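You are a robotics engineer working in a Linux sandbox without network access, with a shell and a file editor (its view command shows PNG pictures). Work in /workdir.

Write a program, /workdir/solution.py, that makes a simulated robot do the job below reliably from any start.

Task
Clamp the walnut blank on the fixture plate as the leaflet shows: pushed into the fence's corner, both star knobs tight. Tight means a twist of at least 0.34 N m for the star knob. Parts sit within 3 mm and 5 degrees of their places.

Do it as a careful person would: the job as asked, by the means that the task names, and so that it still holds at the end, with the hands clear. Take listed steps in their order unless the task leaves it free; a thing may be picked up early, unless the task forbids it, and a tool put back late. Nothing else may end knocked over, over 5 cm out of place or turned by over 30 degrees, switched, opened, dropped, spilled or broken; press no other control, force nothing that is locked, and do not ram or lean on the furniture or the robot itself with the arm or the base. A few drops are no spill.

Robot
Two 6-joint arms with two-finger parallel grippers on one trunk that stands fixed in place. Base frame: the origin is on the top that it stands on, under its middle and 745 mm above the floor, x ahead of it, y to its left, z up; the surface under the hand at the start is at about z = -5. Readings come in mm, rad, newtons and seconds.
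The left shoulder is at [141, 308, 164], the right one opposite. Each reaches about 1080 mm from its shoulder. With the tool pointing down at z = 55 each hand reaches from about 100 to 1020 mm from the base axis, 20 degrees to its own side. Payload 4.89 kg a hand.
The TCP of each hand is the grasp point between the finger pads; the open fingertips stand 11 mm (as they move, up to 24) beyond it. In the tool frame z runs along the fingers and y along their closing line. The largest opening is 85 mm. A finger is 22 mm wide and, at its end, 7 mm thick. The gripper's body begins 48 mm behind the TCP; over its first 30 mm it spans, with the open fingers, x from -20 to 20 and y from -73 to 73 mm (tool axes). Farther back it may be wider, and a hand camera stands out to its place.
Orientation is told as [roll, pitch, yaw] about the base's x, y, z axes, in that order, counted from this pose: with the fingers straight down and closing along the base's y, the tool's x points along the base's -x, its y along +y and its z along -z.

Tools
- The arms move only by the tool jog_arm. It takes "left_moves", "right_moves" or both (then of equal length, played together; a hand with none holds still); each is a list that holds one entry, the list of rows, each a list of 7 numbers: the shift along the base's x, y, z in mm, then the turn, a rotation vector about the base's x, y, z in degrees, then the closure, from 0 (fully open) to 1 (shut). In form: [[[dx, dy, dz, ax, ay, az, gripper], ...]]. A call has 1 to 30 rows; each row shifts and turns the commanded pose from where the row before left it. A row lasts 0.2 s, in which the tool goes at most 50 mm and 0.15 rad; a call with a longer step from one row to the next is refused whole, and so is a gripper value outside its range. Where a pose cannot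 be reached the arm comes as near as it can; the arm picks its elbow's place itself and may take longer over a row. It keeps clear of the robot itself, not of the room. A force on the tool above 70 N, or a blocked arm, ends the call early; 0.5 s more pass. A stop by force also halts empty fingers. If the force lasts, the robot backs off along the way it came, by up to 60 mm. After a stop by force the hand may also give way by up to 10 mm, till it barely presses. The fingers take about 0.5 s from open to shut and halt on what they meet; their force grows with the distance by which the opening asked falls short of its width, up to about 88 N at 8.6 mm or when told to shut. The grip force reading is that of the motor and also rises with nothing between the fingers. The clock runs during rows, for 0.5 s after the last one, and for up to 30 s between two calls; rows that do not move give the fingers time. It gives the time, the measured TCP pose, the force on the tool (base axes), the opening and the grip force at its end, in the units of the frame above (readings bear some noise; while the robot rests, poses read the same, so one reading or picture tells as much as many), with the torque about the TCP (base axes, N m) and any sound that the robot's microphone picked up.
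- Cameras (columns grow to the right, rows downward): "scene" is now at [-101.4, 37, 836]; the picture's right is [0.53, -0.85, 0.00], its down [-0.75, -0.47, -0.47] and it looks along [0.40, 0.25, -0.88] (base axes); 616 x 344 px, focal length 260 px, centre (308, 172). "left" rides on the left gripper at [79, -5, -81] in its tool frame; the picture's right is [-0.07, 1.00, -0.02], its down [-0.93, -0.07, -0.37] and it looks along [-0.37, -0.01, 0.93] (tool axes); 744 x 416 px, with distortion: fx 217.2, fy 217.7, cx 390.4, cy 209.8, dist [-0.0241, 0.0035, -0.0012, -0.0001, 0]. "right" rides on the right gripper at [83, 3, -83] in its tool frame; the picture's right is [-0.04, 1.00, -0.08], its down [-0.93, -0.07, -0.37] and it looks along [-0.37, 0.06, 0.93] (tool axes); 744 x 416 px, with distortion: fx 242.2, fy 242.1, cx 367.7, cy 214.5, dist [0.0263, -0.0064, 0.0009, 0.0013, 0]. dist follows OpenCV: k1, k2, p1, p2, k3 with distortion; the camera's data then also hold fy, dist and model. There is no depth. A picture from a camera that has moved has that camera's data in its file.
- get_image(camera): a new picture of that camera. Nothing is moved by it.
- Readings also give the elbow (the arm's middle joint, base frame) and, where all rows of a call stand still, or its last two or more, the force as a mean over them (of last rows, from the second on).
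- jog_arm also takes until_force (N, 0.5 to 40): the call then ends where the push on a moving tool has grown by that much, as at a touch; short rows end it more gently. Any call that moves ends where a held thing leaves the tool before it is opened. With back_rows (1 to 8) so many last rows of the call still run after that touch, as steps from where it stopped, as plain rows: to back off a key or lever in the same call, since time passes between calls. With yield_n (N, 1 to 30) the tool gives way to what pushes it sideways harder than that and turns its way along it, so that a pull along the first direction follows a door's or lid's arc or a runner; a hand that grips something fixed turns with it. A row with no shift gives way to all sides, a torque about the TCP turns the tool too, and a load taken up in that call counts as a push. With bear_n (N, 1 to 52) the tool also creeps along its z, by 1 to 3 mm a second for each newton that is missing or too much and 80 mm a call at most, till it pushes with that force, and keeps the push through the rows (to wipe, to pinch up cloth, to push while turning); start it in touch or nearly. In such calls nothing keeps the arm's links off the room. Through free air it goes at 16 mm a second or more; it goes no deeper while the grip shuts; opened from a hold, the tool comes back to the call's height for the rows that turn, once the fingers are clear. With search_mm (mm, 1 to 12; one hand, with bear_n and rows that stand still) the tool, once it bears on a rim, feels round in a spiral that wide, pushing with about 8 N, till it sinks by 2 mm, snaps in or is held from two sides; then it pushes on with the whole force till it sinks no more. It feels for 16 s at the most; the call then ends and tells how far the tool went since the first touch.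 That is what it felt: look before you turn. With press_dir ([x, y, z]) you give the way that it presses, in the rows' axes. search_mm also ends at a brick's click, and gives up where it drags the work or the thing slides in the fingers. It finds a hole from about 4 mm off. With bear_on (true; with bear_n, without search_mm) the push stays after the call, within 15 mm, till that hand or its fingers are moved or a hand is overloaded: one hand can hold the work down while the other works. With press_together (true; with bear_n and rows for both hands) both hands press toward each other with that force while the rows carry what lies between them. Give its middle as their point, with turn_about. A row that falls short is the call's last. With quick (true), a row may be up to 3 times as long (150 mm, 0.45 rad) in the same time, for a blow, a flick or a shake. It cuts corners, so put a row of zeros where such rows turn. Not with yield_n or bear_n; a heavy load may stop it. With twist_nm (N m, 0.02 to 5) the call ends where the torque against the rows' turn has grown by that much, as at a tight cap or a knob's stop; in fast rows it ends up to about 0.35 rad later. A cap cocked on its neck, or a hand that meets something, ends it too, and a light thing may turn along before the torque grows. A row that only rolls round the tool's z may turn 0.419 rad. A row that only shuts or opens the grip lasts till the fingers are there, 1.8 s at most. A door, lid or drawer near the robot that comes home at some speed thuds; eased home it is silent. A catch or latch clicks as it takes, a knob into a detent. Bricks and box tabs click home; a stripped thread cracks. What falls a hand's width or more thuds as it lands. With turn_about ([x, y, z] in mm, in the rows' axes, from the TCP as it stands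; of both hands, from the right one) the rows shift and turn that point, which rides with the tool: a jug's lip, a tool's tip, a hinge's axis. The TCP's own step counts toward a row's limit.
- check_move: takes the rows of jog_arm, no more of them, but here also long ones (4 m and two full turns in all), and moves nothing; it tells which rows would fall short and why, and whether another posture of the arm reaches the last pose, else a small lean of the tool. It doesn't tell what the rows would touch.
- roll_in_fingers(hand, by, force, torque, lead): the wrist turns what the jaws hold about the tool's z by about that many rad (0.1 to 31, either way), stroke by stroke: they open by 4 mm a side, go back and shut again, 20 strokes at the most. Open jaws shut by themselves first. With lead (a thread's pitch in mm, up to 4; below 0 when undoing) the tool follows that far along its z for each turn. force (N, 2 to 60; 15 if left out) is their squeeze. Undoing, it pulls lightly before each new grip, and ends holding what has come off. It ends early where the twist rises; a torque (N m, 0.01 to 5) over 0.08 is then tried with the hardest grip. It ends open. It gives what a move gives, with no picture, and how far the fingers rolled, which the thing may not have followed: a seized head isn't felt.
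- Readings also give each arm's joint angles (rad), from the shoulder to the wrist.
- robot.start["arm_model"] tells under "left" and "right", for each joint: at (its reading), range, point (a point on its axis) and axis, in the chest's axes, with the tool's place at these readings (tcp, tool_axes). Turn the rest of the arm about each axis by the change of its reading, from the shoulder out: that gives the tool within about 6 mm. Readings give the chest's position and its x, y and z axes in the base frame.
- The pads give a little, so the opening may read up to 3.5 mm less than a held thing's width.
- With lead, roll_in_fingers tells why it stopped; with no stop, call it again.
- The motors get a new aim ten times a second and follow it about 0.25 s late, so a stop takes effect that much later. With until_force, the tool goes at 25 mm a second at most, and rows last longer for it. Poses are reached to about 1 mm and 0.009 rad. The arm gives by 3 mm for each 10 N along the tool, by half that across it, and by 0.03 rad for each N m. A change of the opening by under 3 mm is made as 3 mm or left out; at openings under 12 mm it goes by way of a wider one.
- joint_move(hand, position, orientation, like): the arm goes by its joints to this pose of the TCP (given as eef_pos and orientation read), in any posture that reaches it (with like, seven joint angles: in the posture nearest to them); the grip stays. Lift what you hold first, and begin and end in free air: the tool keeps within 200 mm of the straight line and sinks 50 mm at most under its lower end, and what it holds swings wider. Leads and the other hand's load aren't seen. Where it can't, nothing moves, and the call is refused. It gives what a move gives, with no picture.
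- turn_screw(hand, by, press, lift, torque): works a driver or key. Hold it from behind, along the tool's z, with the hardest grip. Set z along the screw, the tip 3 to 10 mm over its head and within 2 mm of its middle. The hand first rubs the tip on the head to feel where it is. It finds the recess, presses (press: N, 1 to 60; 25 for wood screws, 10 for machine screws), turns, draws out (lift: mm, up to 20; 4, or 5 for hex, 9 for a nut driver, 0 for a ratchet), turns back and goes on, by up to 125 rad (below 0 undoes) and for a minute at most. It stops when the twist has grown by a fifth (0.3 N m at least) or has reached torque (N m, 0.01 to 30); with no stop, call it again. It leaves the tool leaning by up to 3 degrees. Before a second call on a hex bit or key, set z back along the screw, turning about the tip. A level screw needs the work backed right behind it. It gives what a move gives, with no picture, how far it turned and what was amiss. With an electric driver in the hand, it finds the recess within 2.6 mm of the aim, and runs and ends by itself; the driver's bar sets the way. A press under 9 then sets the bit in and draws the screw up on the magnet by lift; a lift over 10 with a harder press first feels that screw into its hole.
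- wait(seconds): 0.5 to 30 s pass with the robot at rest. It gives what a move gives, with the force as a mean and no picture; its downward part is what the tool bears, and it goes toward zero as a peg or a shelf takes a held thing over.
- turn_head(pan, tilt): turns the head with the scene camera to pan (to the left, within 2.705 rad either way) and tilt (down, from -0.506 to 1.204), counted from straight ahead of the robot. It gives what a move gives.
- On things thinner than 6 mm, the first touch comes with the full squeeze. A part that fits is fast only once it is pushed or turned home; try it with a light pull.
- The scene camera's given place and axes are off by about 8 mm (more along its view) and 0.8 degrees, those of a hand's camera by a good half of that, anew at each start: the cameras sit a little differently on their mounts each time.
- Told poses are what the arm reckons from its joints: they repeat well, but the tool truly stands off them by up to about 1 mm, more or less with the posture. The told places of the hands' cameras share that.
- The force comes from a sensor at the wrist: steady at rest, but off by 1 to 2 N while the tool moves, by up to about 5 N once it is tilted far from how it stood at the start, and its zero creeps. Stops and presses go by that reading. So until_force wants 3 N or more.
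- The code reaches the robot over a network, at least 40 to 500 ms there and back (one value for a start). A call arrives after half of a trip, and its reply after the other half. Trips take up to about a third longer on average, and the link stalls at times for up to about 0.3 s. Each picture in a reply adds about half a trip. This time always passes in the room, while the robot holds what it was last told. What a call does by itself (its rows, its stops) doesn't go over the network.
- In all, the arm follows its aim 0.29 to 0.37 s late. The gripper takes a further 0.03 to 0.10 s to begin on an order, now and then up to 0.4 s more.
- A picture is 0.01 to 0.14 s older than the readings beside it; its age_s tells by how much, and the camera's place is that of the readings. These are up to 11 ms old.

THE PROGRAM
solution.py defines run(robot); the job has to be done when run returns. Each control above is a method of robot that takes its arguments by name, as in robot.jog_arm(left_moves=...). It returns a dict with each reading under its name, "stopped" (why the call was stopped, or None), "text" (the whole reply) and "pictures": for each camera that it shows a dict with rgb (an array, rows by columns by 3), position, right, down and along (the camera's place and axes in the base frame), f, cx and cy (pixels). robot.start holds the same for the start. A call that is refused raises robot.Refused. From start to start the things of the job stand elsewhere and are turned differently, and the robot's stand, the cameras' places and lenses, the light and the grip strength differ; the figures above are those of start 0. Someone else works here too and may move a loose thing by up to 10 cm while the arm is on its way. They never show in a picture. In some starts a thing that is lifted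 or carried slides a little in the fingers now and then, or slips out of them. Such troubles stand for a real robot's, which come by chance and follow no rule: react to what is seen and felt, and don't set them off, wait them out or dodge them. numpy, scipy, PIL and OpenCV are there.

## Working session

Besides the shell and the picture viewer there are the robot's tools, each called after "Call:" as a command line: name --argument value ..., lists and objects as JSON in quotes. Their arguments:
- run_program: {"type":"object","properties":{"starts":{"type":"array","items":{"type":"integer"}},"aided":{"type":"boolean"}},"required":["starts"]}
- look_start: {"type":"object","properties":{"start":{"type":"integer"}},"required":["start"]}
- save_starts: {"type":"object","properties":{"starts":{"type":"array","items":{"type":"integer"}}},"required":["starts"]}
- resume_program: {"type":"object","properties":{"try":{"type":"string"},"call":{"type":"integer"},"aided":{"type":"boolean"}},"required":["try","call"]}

Start 0 reads:
clock: 0.0
left_eef_pos: [483.3, 562.5, 255.4]
left_orientation: [0.0, 0.0, 0.0]
left_force: [0.0, 0.0, 0.0]
left_ft_torque: [0.0, 0.0, 0.0]
left_finger_gap: 85.2
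left_gripper_force: 0.1
left_joint angles: [-0.63, -0.133, 0.0, 1.93, 1.798, 1.571, -0.628]
left_elbow: [18.8, 381.1, 584.9]
right_eef_pos: [467.3, 84.8, 293.4]
right_orientation: [0.0, 0.0, 0.0]
right_force: [0.0, 0.0, 0.0]
right_ft_torque: [0.0, 0.0, 0.0]
right_finger_gap: 85.2
right_gripper_force: 0.0
right_joint angles: [0.684, 0.344, 0.0, 1.299, 1.644, 1.571, 0.684]
right_elbow: [167.1, -324.0, 564.0]
chest position: [-0.0, 0.1, 164.1]
chest axes: [[1.0, 0.0, 0.0], [0.0, 1.0, 0.0], [0.0, 0.0, 1.0]]
head pan, tilt: [0.564, 1.082]
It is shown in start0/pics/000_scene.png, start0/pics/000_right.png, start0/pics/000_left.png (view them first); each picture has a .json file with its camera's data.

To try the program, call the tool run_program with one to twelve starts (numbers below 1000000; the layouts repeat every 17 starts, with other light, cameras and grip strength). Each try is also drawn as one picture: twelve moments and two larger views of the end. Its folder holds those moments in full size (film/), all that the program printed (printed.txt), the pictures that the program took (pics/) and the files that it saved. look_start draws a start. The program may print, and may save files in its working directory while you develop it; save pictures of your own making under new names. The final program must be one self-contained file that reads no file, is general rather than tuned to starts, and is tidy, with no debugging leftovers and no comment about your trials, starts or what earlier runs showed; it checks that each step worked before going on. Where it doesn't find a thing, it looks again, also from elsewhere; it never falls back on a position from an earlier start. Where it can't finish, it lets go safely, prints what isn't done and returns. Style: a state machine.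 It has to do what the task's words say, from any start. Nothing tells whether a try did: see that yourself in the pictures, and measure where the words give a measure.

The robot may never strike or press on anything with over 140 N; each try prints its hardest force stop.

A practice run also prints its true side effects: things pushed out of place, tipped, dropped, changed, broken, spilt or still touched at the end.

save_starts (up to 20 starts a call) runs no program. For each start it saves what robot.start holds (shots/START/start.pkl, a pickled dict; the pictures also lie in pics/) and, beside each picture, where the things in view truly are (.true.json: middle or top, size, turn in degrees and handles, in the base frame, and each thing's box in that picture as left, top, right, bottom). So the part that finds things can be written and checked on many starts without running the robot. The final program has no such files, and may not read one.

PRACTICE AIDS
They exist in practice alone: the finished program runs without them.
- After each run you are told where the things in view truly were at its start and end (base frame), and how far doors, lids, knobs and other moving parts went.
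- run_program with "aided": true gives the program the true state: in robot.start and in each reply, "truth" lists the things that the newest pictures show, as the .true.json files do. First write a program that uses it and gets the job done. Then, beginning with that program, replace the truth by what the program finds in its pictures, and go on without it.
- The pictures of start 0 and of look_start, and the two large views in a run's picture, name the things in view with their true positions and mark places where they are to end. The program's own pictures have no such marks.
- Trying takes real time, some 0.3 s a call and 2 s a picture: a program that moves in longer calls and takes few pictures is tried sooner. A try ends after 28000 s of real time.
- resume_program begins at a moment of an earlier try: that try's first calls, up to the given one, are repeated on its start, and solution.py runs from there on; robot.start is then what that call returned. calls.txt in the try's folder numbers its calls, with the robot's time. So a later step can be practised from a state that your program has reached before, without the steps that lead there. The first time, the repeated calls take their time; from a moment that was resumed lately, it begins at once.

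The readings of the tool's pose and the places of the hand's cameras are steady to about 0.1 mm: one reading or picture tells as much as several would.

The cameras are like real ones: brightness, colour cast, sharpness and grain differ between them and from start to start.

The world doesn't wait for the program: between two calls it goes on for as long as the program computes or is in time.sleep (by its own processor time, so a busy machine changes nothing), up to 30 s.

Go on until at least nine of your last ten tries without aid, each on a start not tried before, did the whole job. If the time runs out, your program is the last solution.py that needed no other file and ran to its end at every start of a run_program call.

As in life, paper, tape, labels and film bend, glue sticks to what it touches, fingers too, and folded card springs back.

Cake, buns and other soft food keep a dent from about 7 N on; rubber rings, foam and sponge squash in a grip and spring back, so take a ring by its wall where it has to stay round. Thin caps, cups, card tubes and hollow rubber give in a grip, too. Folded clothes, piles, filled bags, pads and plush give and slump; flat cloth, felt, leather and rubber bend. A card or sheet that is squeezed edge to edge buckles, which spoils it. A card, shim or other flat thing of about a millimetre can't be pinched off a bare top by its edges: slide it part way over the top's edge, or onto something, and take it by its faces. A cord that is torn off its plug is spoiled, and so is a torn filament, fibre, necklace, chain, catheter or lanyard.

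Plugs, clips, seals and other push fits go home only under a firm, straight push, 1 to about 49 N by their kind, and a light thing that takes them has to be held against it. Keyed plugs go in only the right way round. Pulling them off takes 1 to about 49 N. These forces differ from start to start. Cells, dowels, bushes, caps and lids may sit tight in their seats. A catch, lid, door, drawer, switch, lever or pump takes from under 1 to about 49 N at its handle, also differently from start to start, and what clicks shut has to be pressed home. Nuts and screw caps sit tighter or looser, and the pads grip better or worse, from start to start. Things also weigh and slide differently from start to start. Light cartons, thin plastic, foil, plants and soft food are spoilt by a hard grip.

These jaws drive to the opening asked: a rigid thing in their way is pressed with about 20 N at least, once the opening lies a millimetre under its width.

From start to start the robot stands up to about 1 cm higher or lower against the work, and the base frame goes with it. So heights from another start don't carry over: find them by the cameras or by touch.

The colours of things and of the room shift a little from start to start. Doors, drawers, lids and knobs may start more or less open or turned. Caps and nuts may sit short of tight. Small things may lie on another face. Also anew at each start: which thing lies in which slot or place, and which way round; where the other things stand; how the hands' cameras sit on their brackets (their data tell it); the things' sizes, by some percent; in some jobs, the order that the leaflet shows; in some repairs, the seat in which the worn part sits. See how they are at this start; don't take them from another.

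```bash
cd /workdir; ls -laR . | head -50; cat start0/pics/*.json; nproc; free -g
```

```text
.:
total 16
drwxr-xr-x  4 agent agent 4096 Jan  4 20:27 .
drwxr-xr-x 22 root  root  4096 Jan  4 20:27 ..
drwxr-xr-x  2 agent agent 4096 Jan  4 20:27 pics
drwxr-xr-x  3 agent agent 4096 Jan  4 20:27 start0

./pics:
total 8
drwxr-xr-x 2 agent agent 4096 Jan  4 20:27 .
drwxr-xr-x 4 agent agent 4096 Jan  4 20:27 ..

./start0:
total 12
drwxr-xr-x 3 agent agent 4096 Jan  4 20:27 .
drwxr-xr-x 4 agent agent 4096 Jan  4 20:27 ..
drwxr-xr-x 2 agent agent 4096 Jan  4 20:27 pics

./start0/pics:
total 1052
drwxr-xr-x 2 agent agent   4096 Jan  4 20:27 .
drwxr-xr-x 3 agent agent   4096 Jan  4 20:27 ..
-rw-r--r-- 1 agent agent    274 Jan  1  1970 000_left.json
-rw-r--r-- 1 agent agent 370174 Jan  1  1970 000_left.png
-rw-r--r-- 1 agent agent    272 Jan  1  1970 000_right.json
-rw-r--r-- 1 agent agent 381398 Jan  1  1970 000_right.png
-rw-r--r-- 1 agent agent    194 Jan  1  1970 000_scene.json
-rw-r--r-- 1 agent agent 296320 Jan  1  1970 000_scene.png
{"position": [402.9, 557.9, 336.6], "right": [0.067, 0.9976, 0.0165], "down": [0.9264, -0.0683, 0.3702], "along": [0.3704, -0.0095, -0.9288], "f": 217.2, "cx": 390.4, "cy": 209.8, "fy": 217.7, "dist": [-0.0241, 0.0035, -0.0012, -0.0001, 0], "model": "radial", "age_s": 0.05}{"position": [384.4, 86.8, 376.5], "right": [0.0389, 0.9959, 0.0822], "down": [0.9278, -0.0665, 0.3671], "along": [0.3711, 0.0619, -0.9266], "f": 242.2, "cx": 367.7, "cy": 214.5, "fy": 242.1, "dist": [0.0263, -0.0064, 0.0009, 0.0013, 0], "model": "radial", "age_s": 0.037}{"position": [-101.4, 37.0, 836.0], "right": [0.5344, -0.8452, 0.0], "down": [-0.7462, -0.4717, -0.4697], "along": [0.3971, 0.251, -0.8828], "f": 259.7, "cx": 308.0, "cy": 172.0, "age_s": 0.044}2
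               total        used        free      shared  buff/cache   available
Mem:               3           0           3           0           0           3
Swap:              0           0           0
```

View /workdir/start0/pics/000_scene.png

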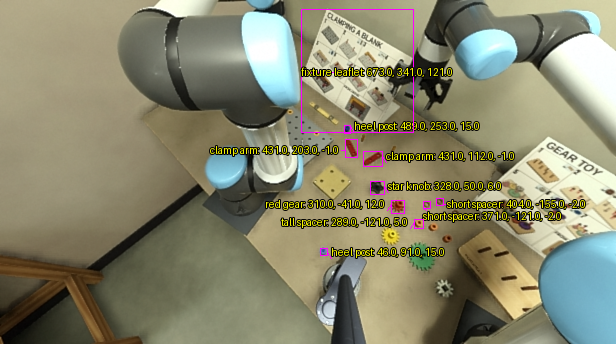

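View /workdir/start0/pics/000_right.png

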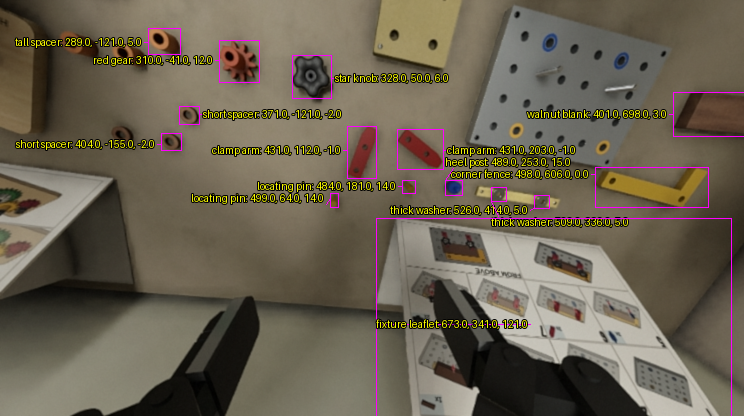

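View /workdir/start0/pics/000_left.png

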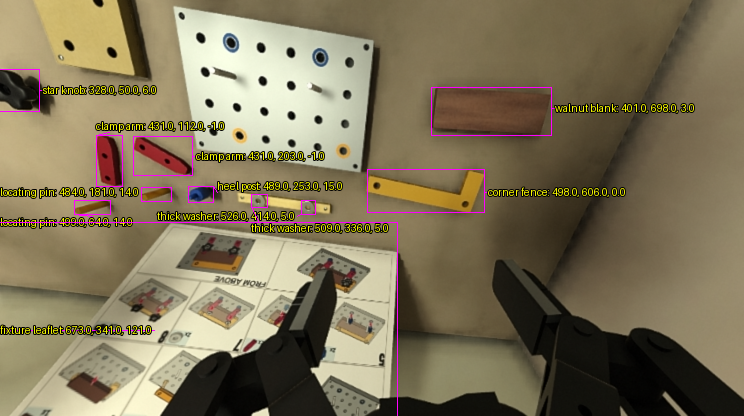

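Call:
save_starts --starts '[0,1,2,3,4,5,6,7,8,9,10,11,12,13,14,15,16]'

```text
shots/0: start.pkl, pics/000_scene.true.json, pics/000_right.true.json, pics/000_left.true.json
shots/1: start.pkl, pics/000_scene.true.json, pics/000_right.true.json, pics/000_left.true.json
shots/2: start.pkl, pics/000_scene.true.json, pics/000_right.true.json, pics/000_left.true.json
shots/3: start.pkl, pics/000_scene.true.json, pics/000_right.true.json, pics/000_left.true.json
shots/4: start.pkl, pics/000_scene.true.json, pics/000_right.true.json, pics/000_left.true.json
shots/5: start.pkl, pics/000_scene.true.json, pics/000_right.true.json, pics/000_left.true.json
shots/6: start.pkl, pics/000_scene.true.json, pics/000_right.true.json, pics/000_left.true.json
shots/7: start.pkl, pics/000_scene.true.json, pics/000_right.true.json, pics/000_left.true.json
shots/8: start.pkl, pics/000_scene.true.json, pics/000_right.true.json, pics/000_left.true.json
shots/9: start.pkl, pics/000_scene.true.json, pics/000_right.true.json, pics/000_left.true.json
shots/10: start.pkl, pics/000_scene.true.json, pics/000_right.true.json, pics/000_left.true.json
shots/11: start.pkl, pics/000_scene.true.json, pics/000_right.true.json, pics/000_left.true.json
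shots/12: start.pkl, pics/000_scene.true.json, pics/000_right.true.json, pics/000_left.true.json
shots/13: start.pkl, pics/000_scene.true.json, pics/000_right.true.json, pics/000_left.true.json
shots/14: start.pkl, pics/000_scene.true.json, pics/000_right.true.json, pics/000_left.true.json
shots/15: start.pkl, pics/000_scene.true.json, pics/000_right.true.json, pics/000_left.true.json
shots/16: start.pkl, pics/000_scene.true.json, pics/000_right.true.json, pics/000_left.true.json
```

Call:
look_start --start 1

```text
clock: 0.0
left_eef_pos: [300.9, 774.4, 353.9]
left_orientation: [0.002, 0.0, 0.0]
left_force: [0.0, 0.0, 0.0]
left_ft_torque: [0.0, 0.0, 0.0]
left_finger_gap: 85.2
left_gripper_force: 0.1
left_joint angles: [-1.292, -0.202, 0.0, 1.733, 1.534, 1.571, -1.292]
left_elbow: [43.1, 336.1, 580.1]
right_eef_pos: [386.2, 40.0, 305.9]
right_orientation: [0.0, -0.002, 0.0]
right_force: [0.0, 0.0, 0.0]
right_ft_torque: [0.0, 0.0, 0.0]
right_finger_gap: 85.2
right_gripper_force: 0.0
right_joint angles: [0.714, 0.136, 0.0, 1.531, 1.667, 1.571, 0.714]
right_elbow: [99.0, -377.0, 585.0]
chest position: [-0.1, 0.0, 164.3]
chest axes: [[1.0, 0.0001, 0.0], [-0.0001, 1.0, 0.0], [0.0, 0.0, 1.0]]
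head pan, tilt: [0.641, 0.92]
pictures: runs/002_start1/pics/000_scene.png, runs/002_start1/pics/000_right.png, runs/002_start1/pics/000_left.png
```

```bash
cd /workdir; for c in scene right left; do cat shots/0/pics/000_$c.true.json; echo; done; python3 -c "
import pickle
d=pickle.load(open('shots/0/start.pkl','rb'))
for k,v in d.items():
    if k!='pictures': print(k,v)
print({k:{a:b for a,b in v.items() if a!='rgb'} for k,v in d['pictures'].items()})
"; python3 -V; pip list 2>/dev/null; which gcc g++ cc clang
```

```text
{"time_s": 0.0, "things": [{"name": "corner fence", "centre": [498.0, 606.0, 0.0], "size": [176.0, 67.0, 11.0], "yaw": -106.0, "tilt": 0, "foot_top_z": [-5.0, 6.0]}, {"name": "walnut blank", "centre": [401.0, 698.0, 3.0], "size": [157.0, 52.0, 17.0], "yaw": 83.0, "tilt": 0, "foot_top_z": [-5.0, 11.0]}, {"name": "locating pin", "centre": [484.0, 181.0, 14.0], "size": [11.0, 11.0, 39.0], "yaw": 125.0, "tilt": 0, "foot_top_z": [-5.0, 34.0]}, {"name": "heel post", "centre": [46.0, 91.0, 15.0], "size": [20.0, 20.0, 41.0], "yaw": 105.0, "tilt": 0, "foot_top_z": [-5.0, 35.0], "box": [320, 248, 327, 255]}, {"name": "clamp arm", "centre": [431.0, 203.0, -1.0], "size": [22.0, 78.0, 9.0], "yaw": -38.0, "tilt": 0, "foot_top_z": [-5.0, 4.0], "box": [345, 139, 357, 157]}, {"name": "thick washer", "centre": [526.0, 414.0, 5.0], "size": [22.0, 22.0, 5.0], "yaw": 168.0, "tilt": 0, "foot_top_z": [3.0, 7.0]}, {"name": "locating pin", "centre": [499.0, 64.0, 14.0], "size": [11.0, 11.0, 39.0], "yaw": 31.0, "tilt": 0, "foot_top_z": [-5.0, 34.0]}, {"name": "heel post", "centre": [489.0, 253.0, 15.0], "size": [20.0, 20.0, 41.0], "yaw": -160.0, "tilt": 0, "foot_top_z": [-5.0, 35.0], "box": [344, 125, 350, 133]}, {"name": "clamp arm", "centre": [431.0, 112.0, -1.0], "size":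 [22.0, 78.0, 9.0], "yaw": 66.0, "tilt": 0, "foot_top_z": [-5.0, 4.0], "box": [363, 151, 382, 166]}, {"name": "thick washer", "centre": [509.0, 336.0, 5.0], "size": [22.0, 22.0, 5.0], "yaw": 168.0, "tilt": 0, "foot_top_z": [3.0, 7.0]}, {"name": "star knob", "centre": [328.0, 50.0, 6.0], "size": [47.0, 48.0, 23.0], "yaw": 145.0, "tilt": 0, "foot_top_z": [-5.0, 18.0], "handles": [[329.0, 49.0, 12.0]], "box": [370, 181, 384, 194]}, {"name": "fixture leaflet", "centre": [673.0, 341.0, 121.0], "size": [399.0, 183.0, 252.0], "yaw": -102.0, "tilt": 0, "foot_top_z": [-5.0, 247.0], "box": [301, 9, 413, 132]}, {"name": "red gear", "centre": [310.0, -41.0, 12.0], "size": [44.0, 42.0, 35.0], "yaw": 148.0, "tilt": 0, "foot_top_z": [-5.0, 29.0], "box": [391, 200, 404, 213]}, {"name": "short spacer", "centre": [371.0, -121.0, -2.0], "size": [21.0, 21.0, 7.0], "yaw": 153.0, "tilt": 0, "foot_top_z": [-5.0, 2.0], "box": [423, 201, 430, 208]}, {"name": "short spacer", "centre": [404.0, -155.0, -2.0], "size": [21.0, 21.0, 7.0], "yaw": -149.0, "tilt": 0, "foot_top_z": [-5.0, 2.0], "box": [436, 198, 443, 205]}, {"name": "tall spacer", "centre": [289.0, -121.0, 5.0], "size": [21.0, 21.0, 21.0], "yaw": -164.0, "tilt": 0, "foot_top_z": [-5.0, 16.0], "box": [414, 219, 423, 228]}]}
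{"time_s": 0.0, "things": [{"name": "corner fence", "centre": [498.0, 606.0, 0.0], "size": [176.0, 67.0, 11.0], "yaw": -106.0, "tilt": 0, "foot_top_z": [-5.0, 6.0], "box": [595, 167, 708, 207]}, {"name": "walnut blank", "centre": [401.0, 698.0, 3.0], "size": [157.0, 52.0, 17.0], "yaw": 83.0, "tilt": 0, "foot_top_z": [-5.0, 11.0], "box": [673, 92, 760, 136]}, {"name": "locating pin", "centre": [484.0, 181.0, 14.0], "size": [11.0, 11.0, 39.0], "yaw": 125.0, "tilt": 0, "foot_top_z": [-5.0, 34.0], "box": [402, 180, 415, 193]}, {"name": "heel post", "centre": [46.0, 91.0, 15.0], "size": [20.0, 20.0, 41.0], "yaw": 105.0, "tilt": 0, "foot_top_z": [-5.0, 35.0]}, {"name": "clamp arm", "centre": [431.0, 203.0, -1.0], "size": [22.0, 78.0, 9.0], "yaw": -38.0, "tilt": 0, "foot_top_z": [-5.0, 4.0], "box": [397, 129, 443, 169]}, {"name": "thick washer", "centre": [526.0, 414.0, 5.0], "size": [22.0, 22.0, 5.0], "yaw": 168.0, "tilt": 0, "foot_top_z": [3.0, 7.0], "box": [534, 195, 549, 208]}, {"name": "locating pin", "centre": [499.0, 64.0, 14.0], "size": [11.0, 11.0, 39.0], "yaw": 31.0, "tilt": 0, "foot_top_z": [-5.0, 34.0], "box": [330, 193, 338, 207]}, {"name": "heel post", "centre": [489.0, 253.0, 15.0], "size": [20.0, 20.0, 41.0], "yaw": -160.0, "tilt": 0, "foot_top_z": [-5.0, 35.0], "box": [445, 180, 462, 195]}, {"name": "clamp arm", "centre": [431.0, 112.0, -1.0], "size": [22.0, 78.0, 9.0], "yaw": 66.0, "tilt": 0, "foot_top_z": [-5.0, 4.0], "box": [347, 126, 376, 178]}, {"name": "thick washer", "centre": [509.0, 336.0, 5.0], "size": [22.0, 22.0, 5.0], "yaw": 168.0, "tilt": 0, "foot_top_z": [3.0, 7.0], "box": [491, 187, 506, 201]}, {"name": "star knob", "centre": [328.0, 50.0, 6.0], "size": [47.0, 48.0, 23.0], "yaw": 145.0, "tilt": 0, "foot_top_z": [-5.0, 18.0], "handles": [[329.0,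 49.0, 12.0]], "box": [292, 55, 331, 98]}, {"name": "fixture leaflet", "centre": [673.0, 341.0, 121.0], "size": [399.0, 183.0, 252.0], "yaw": -102.0, "tilt": 0, "foot_top_z": [-5.0, 247.0], "box": [376, 218, 731, 434]}, {"name": "red gear", "centre": [310.0, -41.0, 12.0], "size": [44.0, 42.0, 35.0], "yaw": 148.0, "tilt": 0, "foot_top_z": [-5.0, 29.0], "box": [219, 40, 259, 82]}, {"name": "short spacer", "centre": [371.0, -121.0, -2.0], "size": [21.0, 21.0, 7.0], "yaw": 153.0, "tilt": 0, "foot_top_z": [-5.0, 2.0], "box": [179, 106, 199, 124]}, {"name": "short spacer", "centre": [404.0, -155.0, -2.0], "size": [21.0, 21.0, 7.0], "yaw": -149.0, "tilt": 0, "foot_top_z": [-5.0, 2.0], "box": [161, 133, 181, 150]}, {"name": "tall spacer", "centre": [289.0, -121.0, 5.0], "size": [21.0, 21.0, 21.0], "yaw": -164.0, "tilt": 0, "foot_top_z": [-5.0, 16.0], "box": [148, 28, 180, 54]}]}
{"time_s": 0.0, "things": [{"name": "corner fence", "centre": [498.0, 606.0, 0.0], "size": [176.0, 67.0, 11.0], "yaw": -106.0, "tilt": 0, "foot_top_z": [-5.0, 6.0], "box": [367, 169, 484, 212]}, {"name": "walnut blank", "centre": [401.0, 698.0, 3.0], "size": [157.0, 52.0, 17.0], "yaw": 83.0, "tilt": 0, "foot_top_z": [-5.0, 11.0], "box": [431, 87, 551, 135]}, {"name": "locating pin", "centre": [484.0, 181.0, 14.0], "size": [11.0, 11.0, 39.0], "yaw": 125.0, "tilt": 0, "foot_top_z": [-5.0, 34.0], "box": [141, 187, 171, 201]}, {"name": "heel post", "centre": [46.0, 91.0, 15.0], "size": [20.0, 20.0, 41.0], "yaw": 105.0, "tilt": 0, "foot_top_z": [-5.0, 35.0]}, {"name": "clamp arm", "centre": [431.0, 203.0, -1.0], "size": [22.0, 78.0, 9.0], "yaw": -38.0, "tilt": 0, "foot_top_z": [-5.0, 4.0], "box": [133, 136, 192, 175]}, {"name": "thick washer", "centre": [526.0, 414.0, 5.0], "size": [22.0, 22.0, 5.0], "yaw": 168.0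, "tilt": 0, "foot_top_z": [3.0, 7.0], "box": [301, 200, 315, 214]}, {"name": "locating pin", "centre": [499.0, 64.0, 14.0], "size": [11.0, 11.0, 39.0], "yaw": 31.0, "tilt": 0, "foot_top_z": [-5.0, 34.0], "box": [74, 200, 110, 214]}, {"name": "heel post", "centre": [489.0, 253.0, 15.0], "size": [20.0, 20.0, 41.0], "yaw": -160.0, "tilt": 0, "foot_top_z": [-5.0, 35.0], "box": [188, 186, 213, 202]}, {"name": "clamp arm", "centre": [431.0, 112.0, -1.0], "size": [22.0, 78.0, 9.0], "yaw": 66.0, "tilt": 0, "foot_top_z": [-5.0, 4.0], "box": [96, 135, 122, 186]}, {"name": "thick washer", "centre": [509.0, 336.0, 5.0], "size": [22.0, 22.0, 5.0], "yaw": 168.0, "tilt": 0, "foot_top_z": [3.0, 7.0], "box": [251, 194, 267, 207]}, {"name": "star knob", "centre": [328.0, 50.0, 6.0], "size": [47.0, 48.0, 23.0], "yaw": 145.0, "tilt": 0, "foot_top_z": [-5.0, 18.0], "handles": [[329.0, 49.0, 12.0]], "box": [-1, 69, 39, 111]}, {"name": "fixture leaflet", "centre": [673.0, 341.0, 121.0], "size": [399.0, 183.0, 252.0], "yaw": -102.0, "tilt": 0, "foot_top_z": [-5.0, 247.0], "box": [-1, 222, 397, 433]}, {"name": "red gear", "centre": [310.0, -41.0, 12.0], "size": [44.0, 42.0, 35.0], "yaw": 148.0, "tilt": 0, "foot_top_z": [-5.0, 29.0]}, {"name": "short spacer", "centre": [371.0, -121.0, -2.0], "size": [21.0, 21.0, 7.0], "yaw": 153.0, "tilt": 0, "foot_top_z": [-5.0, 2.0]}, {"name": "short spacer", "centre": [404.0, -155.0, -2.0], "size": [21.0, 21.0, 7.0], "yaw": -149.0, "tilt": 0, "foot_top_z": [-5.0, 2.0]}, {"name": "tall spacer", "centre": [289.0, -121.0, 5.0], "size": [21.0, 21.0, 21.0], "yaw": -164.0, "tilt": 0, "foot_top_z": [-5.0, 16.0]}]}
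stopped None
text clock: 0.0
left_eef_pos: [483.3, 562.5, 255.4]
left_orientation: [0.0, 0.0, 0.0]
left_force: [0.0, 0.0, 0.0]
left_ft_torque: [0.0, 0.0, 0.0]
left_finger_gap: 85.2
left_gripper_force: 0.1
left_joint angles: [-0.63, -0.133, 0.0, 1.93, 1.798, 1.571, -0.628]
left_elbow: [18.8, 381.1, 584.9]
right_eef_pos: [467.3, 84.8, 293.4]
right_orientation: [0.0, 0.0, 0.0]
right_force: [0.0, 0.0, 0.0]
right_ft_torque: [0.0, 0.0, 0.0]
right_finger_gap: 85.2
right_gripper_force: 0.0
right_joint angles: [0.684, 0.344, 0.0, 1.299, 1.644, 1.571, 0.684]
right_elbow: [167.1, -324.0, 564.0]
chest position: [-0.0, 0.1, 164.1]
chest axes: [[1.0, 0.0, 0.0], [0.0, 1.0, 0.0], [0.0, 0.0, 1.0]]
head pan, tilt: [0.564, 1.082]
clock 0.0
left_eef_pos [483.3, 562.5, 255.4]
left_orientation [0.0, 0.0, 0.0]
left_force [0.0, 0.0, 0.0]
left_ft_torque [0.0, 0.0, 0.0]
left_finger_gap 85.2
left_gripper_force 0.1
left_joint angles [-0.63, -0.133, 0.0, 1.93, 1.798, 1.571, -0.628]
left_elbow [18.8, 381.1, 584.9]
right_eef_pos [467.3, 84.8, 293.4]
right_orientation [0.0, 0.0, 0.0]
right_force [0.0, 0.0, 0.0]
right_ft_torque [0.0, 0.0, 0.0]
right_finger_gap 85.2
right_gripper_force 0.0
right_joint angles [0.684, 0.344, 0.0, 1.299, 1.644, 1.571, 0.684]
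right_elbow [167.1, -324.0, 564.0]
chest position [-0.0, 0.1, 164.1]
chest axes [[1.0, 0.0, 0.0], [0.0, 1.0, 0.0], [0.0, 0.0, 1.0]]
head pan, tilt [0.564, 1.082]
arm_model {'left': {'at': [-0.62954, -0.1323, 0.0, 1.92964, 1.79786, 1.5708, -0.62902], 'range': [[-2.96706, 2.96706], [-1.65806, 1.95477], [0.0, 0.0], [0.03491, 2.86234], [-1.15192, 4.76475], [-2.96706, 2.96706], [-3.05433, 3.05433]], 'point': [[60.0, 420.0, 0.0], [141.2, 308.5, 0.0], [141.2, 308.5, 0.0], [18.8, 381.3, 421.3], [327.6, 606.3, 333.3], [402.4, 503.6, 333.3], [483.2, 562.5, 233.3]], 'axis': [[0.0, 0.0, -1.0], [-0.5888, 0.8083, 0.0], [0.0, 0.0, 0.0], [-0.5888, 0.8083, 0.0], [0.5888, -0.8083, 0.0], [0.8083, 0.5888, 0.0006], [-0.0005, -0.0004, 1.0]], 'slides': [False, False, False, False, False, False, False], 'tcp': [483.3, 562.6, 91.3], 'tool_axes': [[-1.0, -0.0005, -0.0005], [-0.0005, 1.0, 0.0004], [0.0005, 0.0004, -1.0]]}, 'right': {'at': [0.68382, 0.34435, 0.0, 1.29922, 1.64393, 1.5708, 0.68434], 'range': [[-2.96706, 2.96706], [-1.65806, 1.95477], [0.0, 0.0], [0.03491, 2.86234], [-1.15192, 4.76475], [-2.96706, 2.96706], [-3.05433, 3.05433]], 'point': [[60.0, -420.0, 0.0], [-27.2, -313.0, 0.0], [-27.2, -313.0, 0.0], [166.8, -324.0, 400.1], [469.8, -77.0, 371.6], [389.6, 21.5, 371.6], [467.2, 84.7, 271.6]], 'axis': [[0.0, 0.0, 1.0], [-0.6317, 0.7752, 0.0], [0.0, 0.0, 0.0], [-0.6317, 0.7752, 0.0], [0.6317, -0.7752, 0.0], [-0.7752, -0.6317, -0.0003], [0.0002, 0.0002, -1.0]], 'slides': [False, False, False, False, False, False, False], 'tcp': [467.2, 84.7, 129.6], 'tool_axes': [[-1.0, 0.0006, -0.0002], [0.0006, 1.0, 0.0002], [0.0002, 0.0002, -1.0]]}}
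{'scene': {'position': array([-101.4,   37. ,  836. ]), 'right': array([ 0.5344, -0.8452,  0.    ]), 'down': array([-0.7462, -0.4717, -0.4697]), 'along': array([ 0.3971,  0.251 , -0.8828]), 'f': 259.7, 'cx': 308.0, 'cy': 172.0, 'age_s': 0.044}, 'right': {'position': array([384.4,  86.8, 376.5]), 'right': array([0.0389, 0.9959, 0.0822]), 'down': array([ 0.9278, -0.0665,  0.3671]), 'along': array([ 0.3711,  0.0619, -0.9266]), 'f': 242.2, 'cx': 367.7, 'cy': 214.5, 'fy': 242.1, 'dist': array([ 0.0263, -0.0064,  0.0009,  0.0013,  0.    ]), 'model': 'radial', 'age_s': 0.037}, 'left': {'position': array([402.9, 557.9, 336.6]), 'right': array([0.067 , 0.9976, 0.0165]), 'down': array([ 0.9264, -0.0683,  0.3702]), 'along': array([ 0.3704, -0.0095, -0.9288]), 'f': 217.2, 'cx': 390.4, 'cy': 209.8, 'fy': 217.7, 'dist': array([-0.0241,  0.0035, -0.0012, -0.0001,  0.    ]), 'model': 'radial', 'age_s': 0.05}}
Python 3.13.15which: no gcc in (/usr/local/sbin:/usr/local/bin:/usr/sbin:/usr/bin:/sbin:/bin)
which: no g++ in (/usr/local/sbin:/usr/local/bin:/usr/sbin:/usr/bin:/sbin:/bin)
which: no cc in (/usr/local/sbin:/usr/local/bin:/usr/sbin:/usr/bin:/sbin:/bin)
which: no clang in (/usr/local/sbin:/usr/local/bin:/usr/sbin:/usr/bin:/sbin:/bin)
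```

```bash
cd /workdir; mkdir -p tmp; cat > tmp/mont.py <<'E'
import cv2,numpy as np,sys
for g in range(0,17,4):
    rows=[]
    for s in range(g,min(17,g+4)):
        ims=[cv2.imread(f'shots/{s}/pics/000_{c}.png') for c in ('scene','right','left')]
        ims=[cv2.resize(i,(660,369),interpolation=cv2.INTER_CUBIC) for i in ims]
        r=np.hstack(ims); cv2.putText(r,str(s),(5,25),0,1,(0,0,255),2)
        rows.append(r)
    cv2.imwrite(f'tmp/m{g}.png',np.vstack(rows))
E
python3 tmp/mont.py
```

```text
(no output)
```

View /workdir/tmp/m0.png

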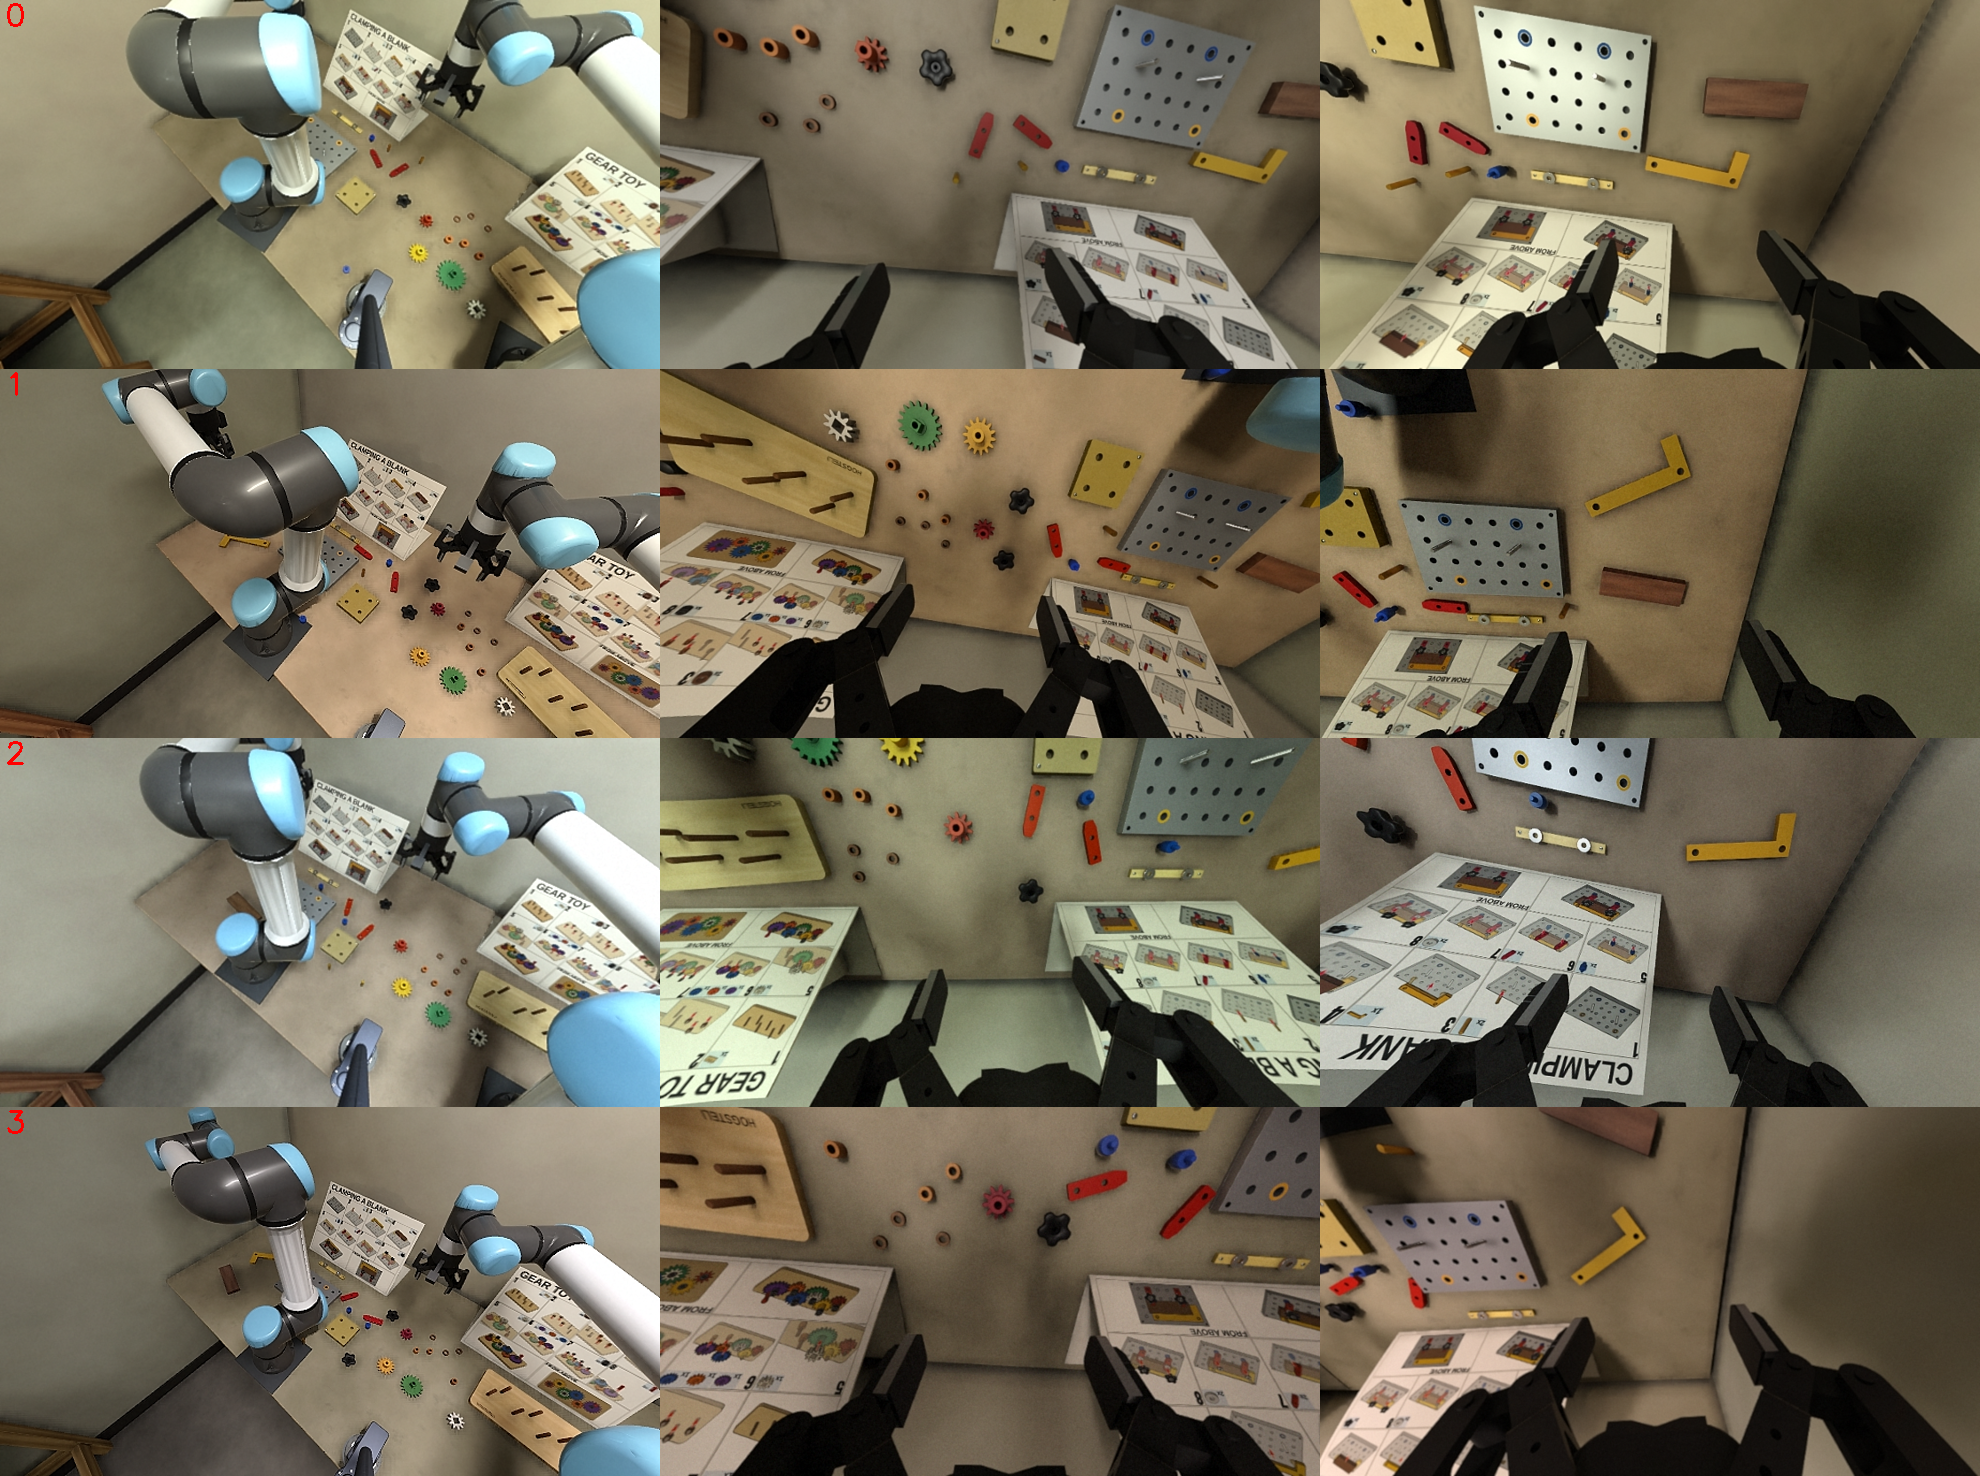

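```bash
cd /workdir; cat > tmp/tr.py <<'E'
import json,pickle
for s in range(17):
    T=json.load(open(f'shots/{s}/pics/000_scene.true.json'))['things']
    d=pickle.load(open(f'shots/{s}/start.pkl','rb'))
    print(s,'L',d['left_eef_pos'],'R',d['right_eef_pos'], 'z',T[0]['foot_top_z'][0])
    o={}
    for t in T:
        if 'gear' in t['name'] or 'spacer' in t['name']: continue
        o.setdefault(t['name'].split()[-1],[]).append('(%d,%d%s%s)'%(t['centre'][0],t['centre'][1],',y%d'%t['yaw'] if t['name'].split()[-1] in('fence','blank','arm','leaflet') else '',' T%d'%t['tilt'] if t['tilt'] else ''))
    print('  ',' '.join(k+''.join(v) for k,v in o.items()))
    if s<17: print('     ',{t['name'].split()[-1]:[int(x) for x in t['size']] for t in T if t['name'].split()[-1] in ('fence','blank','post','knob')})
E
python3 tmp/tr.py; python3 -c "
import cv2,scipy,numpy;print(cv2.__version__,scipy.__version__,numpy.__version__)"; python3 -c "import mujoco" ; python3 -c "import matplotlib"
```

```text
0 L [483.3, 562.5, 255.4] R [467.3, 84.8, 293.4] z -5.0
   fence(498,606,y-106) blank(401,698,y83) pin(484,181)(499,64) post(46,91)(489,253) arm(431,203,y-38)(431,112,y66) washer(526,414)(509,336) knob(328,50) leaflet(673,341,y-102)
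      {'fence': [176, 67, 11], 'blank': [157, 52, 17], 'post': [20, 20, 41], 'knob': [47, 48, 23]}
1 L [300.9, 774.4, 353.9] R [386.2, 40.0, 305.9] z -1.0
   fence(262,744,y-69) blank(477,751,y76) pin(515,592)(412,297) post(503,245)(152,355) arm(501,351,y170)(456,193,y-66) washer(543,501)(534,422) knob(372,98)(511,84)
      {'fence': [185, 70, 12], 'blank': [166, 55, 18], 'post': [21, 21, 43], 'knob': [50, 51, 24]}
2 L [563.0, 579.8, 274.9] R [466.8, 86.0, 264.8] z -10.0
   fence(456,724,y-82) blank(205,600,y76) post(435,402)(347,243) arm(418,269,y106)(359,161,y-105) washer(493,467)(485,387) knob(494,151) leaflet(638,397,y-96)
      {'fence': [176, 67, 11], 'blank': [158, 52, 17], 'post': [20, 20, 41], 'knob': [47, 48, 23]}
3 L [350.5, 897.2, 287.9] R [465.9, 89.6, 270.0] z -2.0
   fence(376,775,y-61) blank(180,829,y66) pin(195,518) post(358,214)(370,311) arm(437,354,y-121)(401,216,y17) washer(510,546)(505,466) knob(206,192)(460,163)
      {'fence': [179, 68, 11], 'blank': [160, 53, 17], 'post': [21, 21, 41], 'knob': [48, 49, 23]}
4 L [455.6, 416.9, 356.9] R [387.7, 13.5, 341.3] z -8.0
   fence(445,438,y-88) blank(359,605,y-91) post(490,70)(203,95) arm(423,10,y-167)(472,-54,y-28) washer(471,269)(466,189) knob(137,184)(330,60) leaflet(639,263,y-95)
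      {'fence': [177, 67, 11], 'blank': [158, 52, 17], 'post': [20, 20, 41], 'knob': [48, 49, 23]}
5 L [374.2, 492.4, 353.8] R [470.3, 64.2, 257.1] z -10.0
   fence(210,815,y-128) blank(447,789,y-61) pin(491,471)(538,161) post(587,154)(214,511) arm(233,431,y-160)(477,231,y-121) washer(538,509)(528,429) knob(482,333)(270,114)
      {'fence': [182, 69, 12], 'blank': [163, 54, 17], 'post': [21, 21, 42], 'knob': [49, 50, 24]}
6 L [163.6, 803.9, 281.1] R [513.4, -282.0, 281.0] z -1.0
   fence(528,612,y-108) blank(360,597,y-32) pin(209,378)(325,78) post(448,233)(171,420) arm(69,236,y-97)(408,139,y16) washer(515,391)(497,302) knob(181,281)(517,126)
      {'fence': [178, 68, 11], 'blank': [160, 53, 17], 'post': [21, 21, 41], 'knob': [48, 49, 23]}
7 L [491.9, 270.8, 289.8] R [573.6, -252.6, 313.4] z -8.0
   fence(337,352,y-68) blank(137,262,y-116) pin(297,258)(331,-268) post(274,-84) arm(413,-104,y85)(583,-143,y81) washer(456,130)(470,52) knob(243,-375)(497,-160) leaflet(608,141,y-82)
      {'fence': [179, 68, 11], 'blank': [160, 53, 17], 'post': [21, 21, 41], 'knob': [48, 49, 24]}
8 L [498.7, 326.6, 298.7] R [579.3, -190.1, 356.3] z -7.0
   fence(424,353,y-87) blank(142,239,y36) pin(406,-351)(542,-243) post(225,34)(139,-284) arm(364,-304,y138)(86,-177,y149) washer(502,75)(495,-4) knob(207,-119)(362,-210) leaflet(643,32,y-95)
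      {'fence': [182, 69, 11], 'blank': [163, 54, 17], 'post': [21, 21, 42], 'knob': [49, 50, 24]}
9 L [411.3, 477.2, 272.7] R [561.4, 3.8, 307.9] z -6.0
   fence(361,704,y-97) post(463,96)(321,27) arm(352,197,y-29)(294,145,y50) washer(393,436)(388,356) knob(-63,332)(156,14) leaflet(532,450,y-89)
      {'fence': [182, 69, 11], 'post': [21, 21, 42], 'knob': [49, 50, 24]}
10 L [563.1, 253.5, 306.1] R [555.4, -235.0, 338.6] z -3.0
   fence(357,318,y-105) blank(194,283,y-139) arm(343,-118,y-100)(440,-159,y166) washer(467,89)(470,9) knob(344,-288) leaflet(635,49,y-90)
      {'fence': [182, 69, 11], 'blank': [162, 54, 17], 'knob': [49, 50, 24]}
11 L [575.9, 233.6, 259.5] R [534.2, -173.0, 340.0] z -3.0
   fence(361,297,y-73) blank(270,439,y-177) pin(600,-175) arm(449,-139,y-119)(324,-225,y139) washer(499,129)(495,49) post(339,-299) knob(189,-230)(203,16) leaflet(656,104,y-94)
      {'fence': [176, 67, 11], 'blank': [158, 52, 17], 'post': [20, 20, 41], 'knob': [47, 48, 23]}
12 L [431.5, 508.5, 262.4] R [383.8, 56.3, 299.6] z -4.0
   fence(320,755,y13) blank(508,667,y109) pin(408,272)(379,231) post(484,113)(226,574) arm(429,95,y1)(322,112,y25) washer(532,451)(519,372) knob(485,300)(226,409) leaflet(677,449,y-102)
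      {'fence': [180, 68, 11], 'blank': [161, 53, 17], 'post': [21, 21, 42], 'knob': [48, 49, 24]}
13 L [556.1, 537.9, 354.8] R [472.2, 52.8, 277.4] z -6.0
   fence(411,445,y-92) blank(95,265,y47) post(427,30)(197,-112) arm(236,-171,y-174)(481,-9,y-2) washer(486,221)(479,141) knob(390,-168)(113,-23) leaflet(616,93,y-95)
      {'fence': [183, 69, 12], 'blank': [164, 54, 17], 'post': [21, 21, 42], 'knob': [49, 50, 24]}
14 L [385.0, 524.8, 286.6] R [383.6, 63.4, 312.2] z -5.0
   fence(354,685,y-65) blank(513,610,y60) pin(417,203)(523,242) post(287,511)(100,144) arm(398,135,y49)(445,45,y138) washer(555,384)(534,306) knob(479,175)(363,51)
      {'fence': [184, 70, 12], 'blank': [165, 54, 17], 'post': [21, 21, 43], 'knob': [49, 51, 24]}
15 L [491.2, 585.7, 273.2] R [474.8, 15.1, 284.7] z -9.0
   fence(208,438,y-53) blank(-11,248,y-46) pin(274,334) post(281,41)(255,-17 T90) arm(360,63,y-86)(345,-54,y-79) washer(332,251)(339,172) knob(-30,123)(122,-157) leaflet(465,323,y-80)
      {'fence': [185, 70, 12], 'blank': [165, 54, 18], 'post': [21, 21, 43], 'knob': [50, 51, 24]}
16 L [468.2, 515.6, 285.5] R [560.2, 19.5, 306.5] z -6.0
   fence(387,644,y-113) blank(227,643,y-142) pin(392,123) arm(465,43,y-21)(357,62,y-101) washer(487,373)(472,294) post(331,178) knob(431,182)(263,29) leaflet(623,324,y-101)
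      {'fence': [176, 67, 11], 'blank': [158, 52, 17], 'post': [20, 20, 41], 'knob': [47, 48, 23]}
4.12.0 1.16.1 2.3.5Traceback (most recent call last):
  File "<string>", line 1, in <module>
    import matplotlib
ModuleNotFoundError: No module named 'matplotlib'
```

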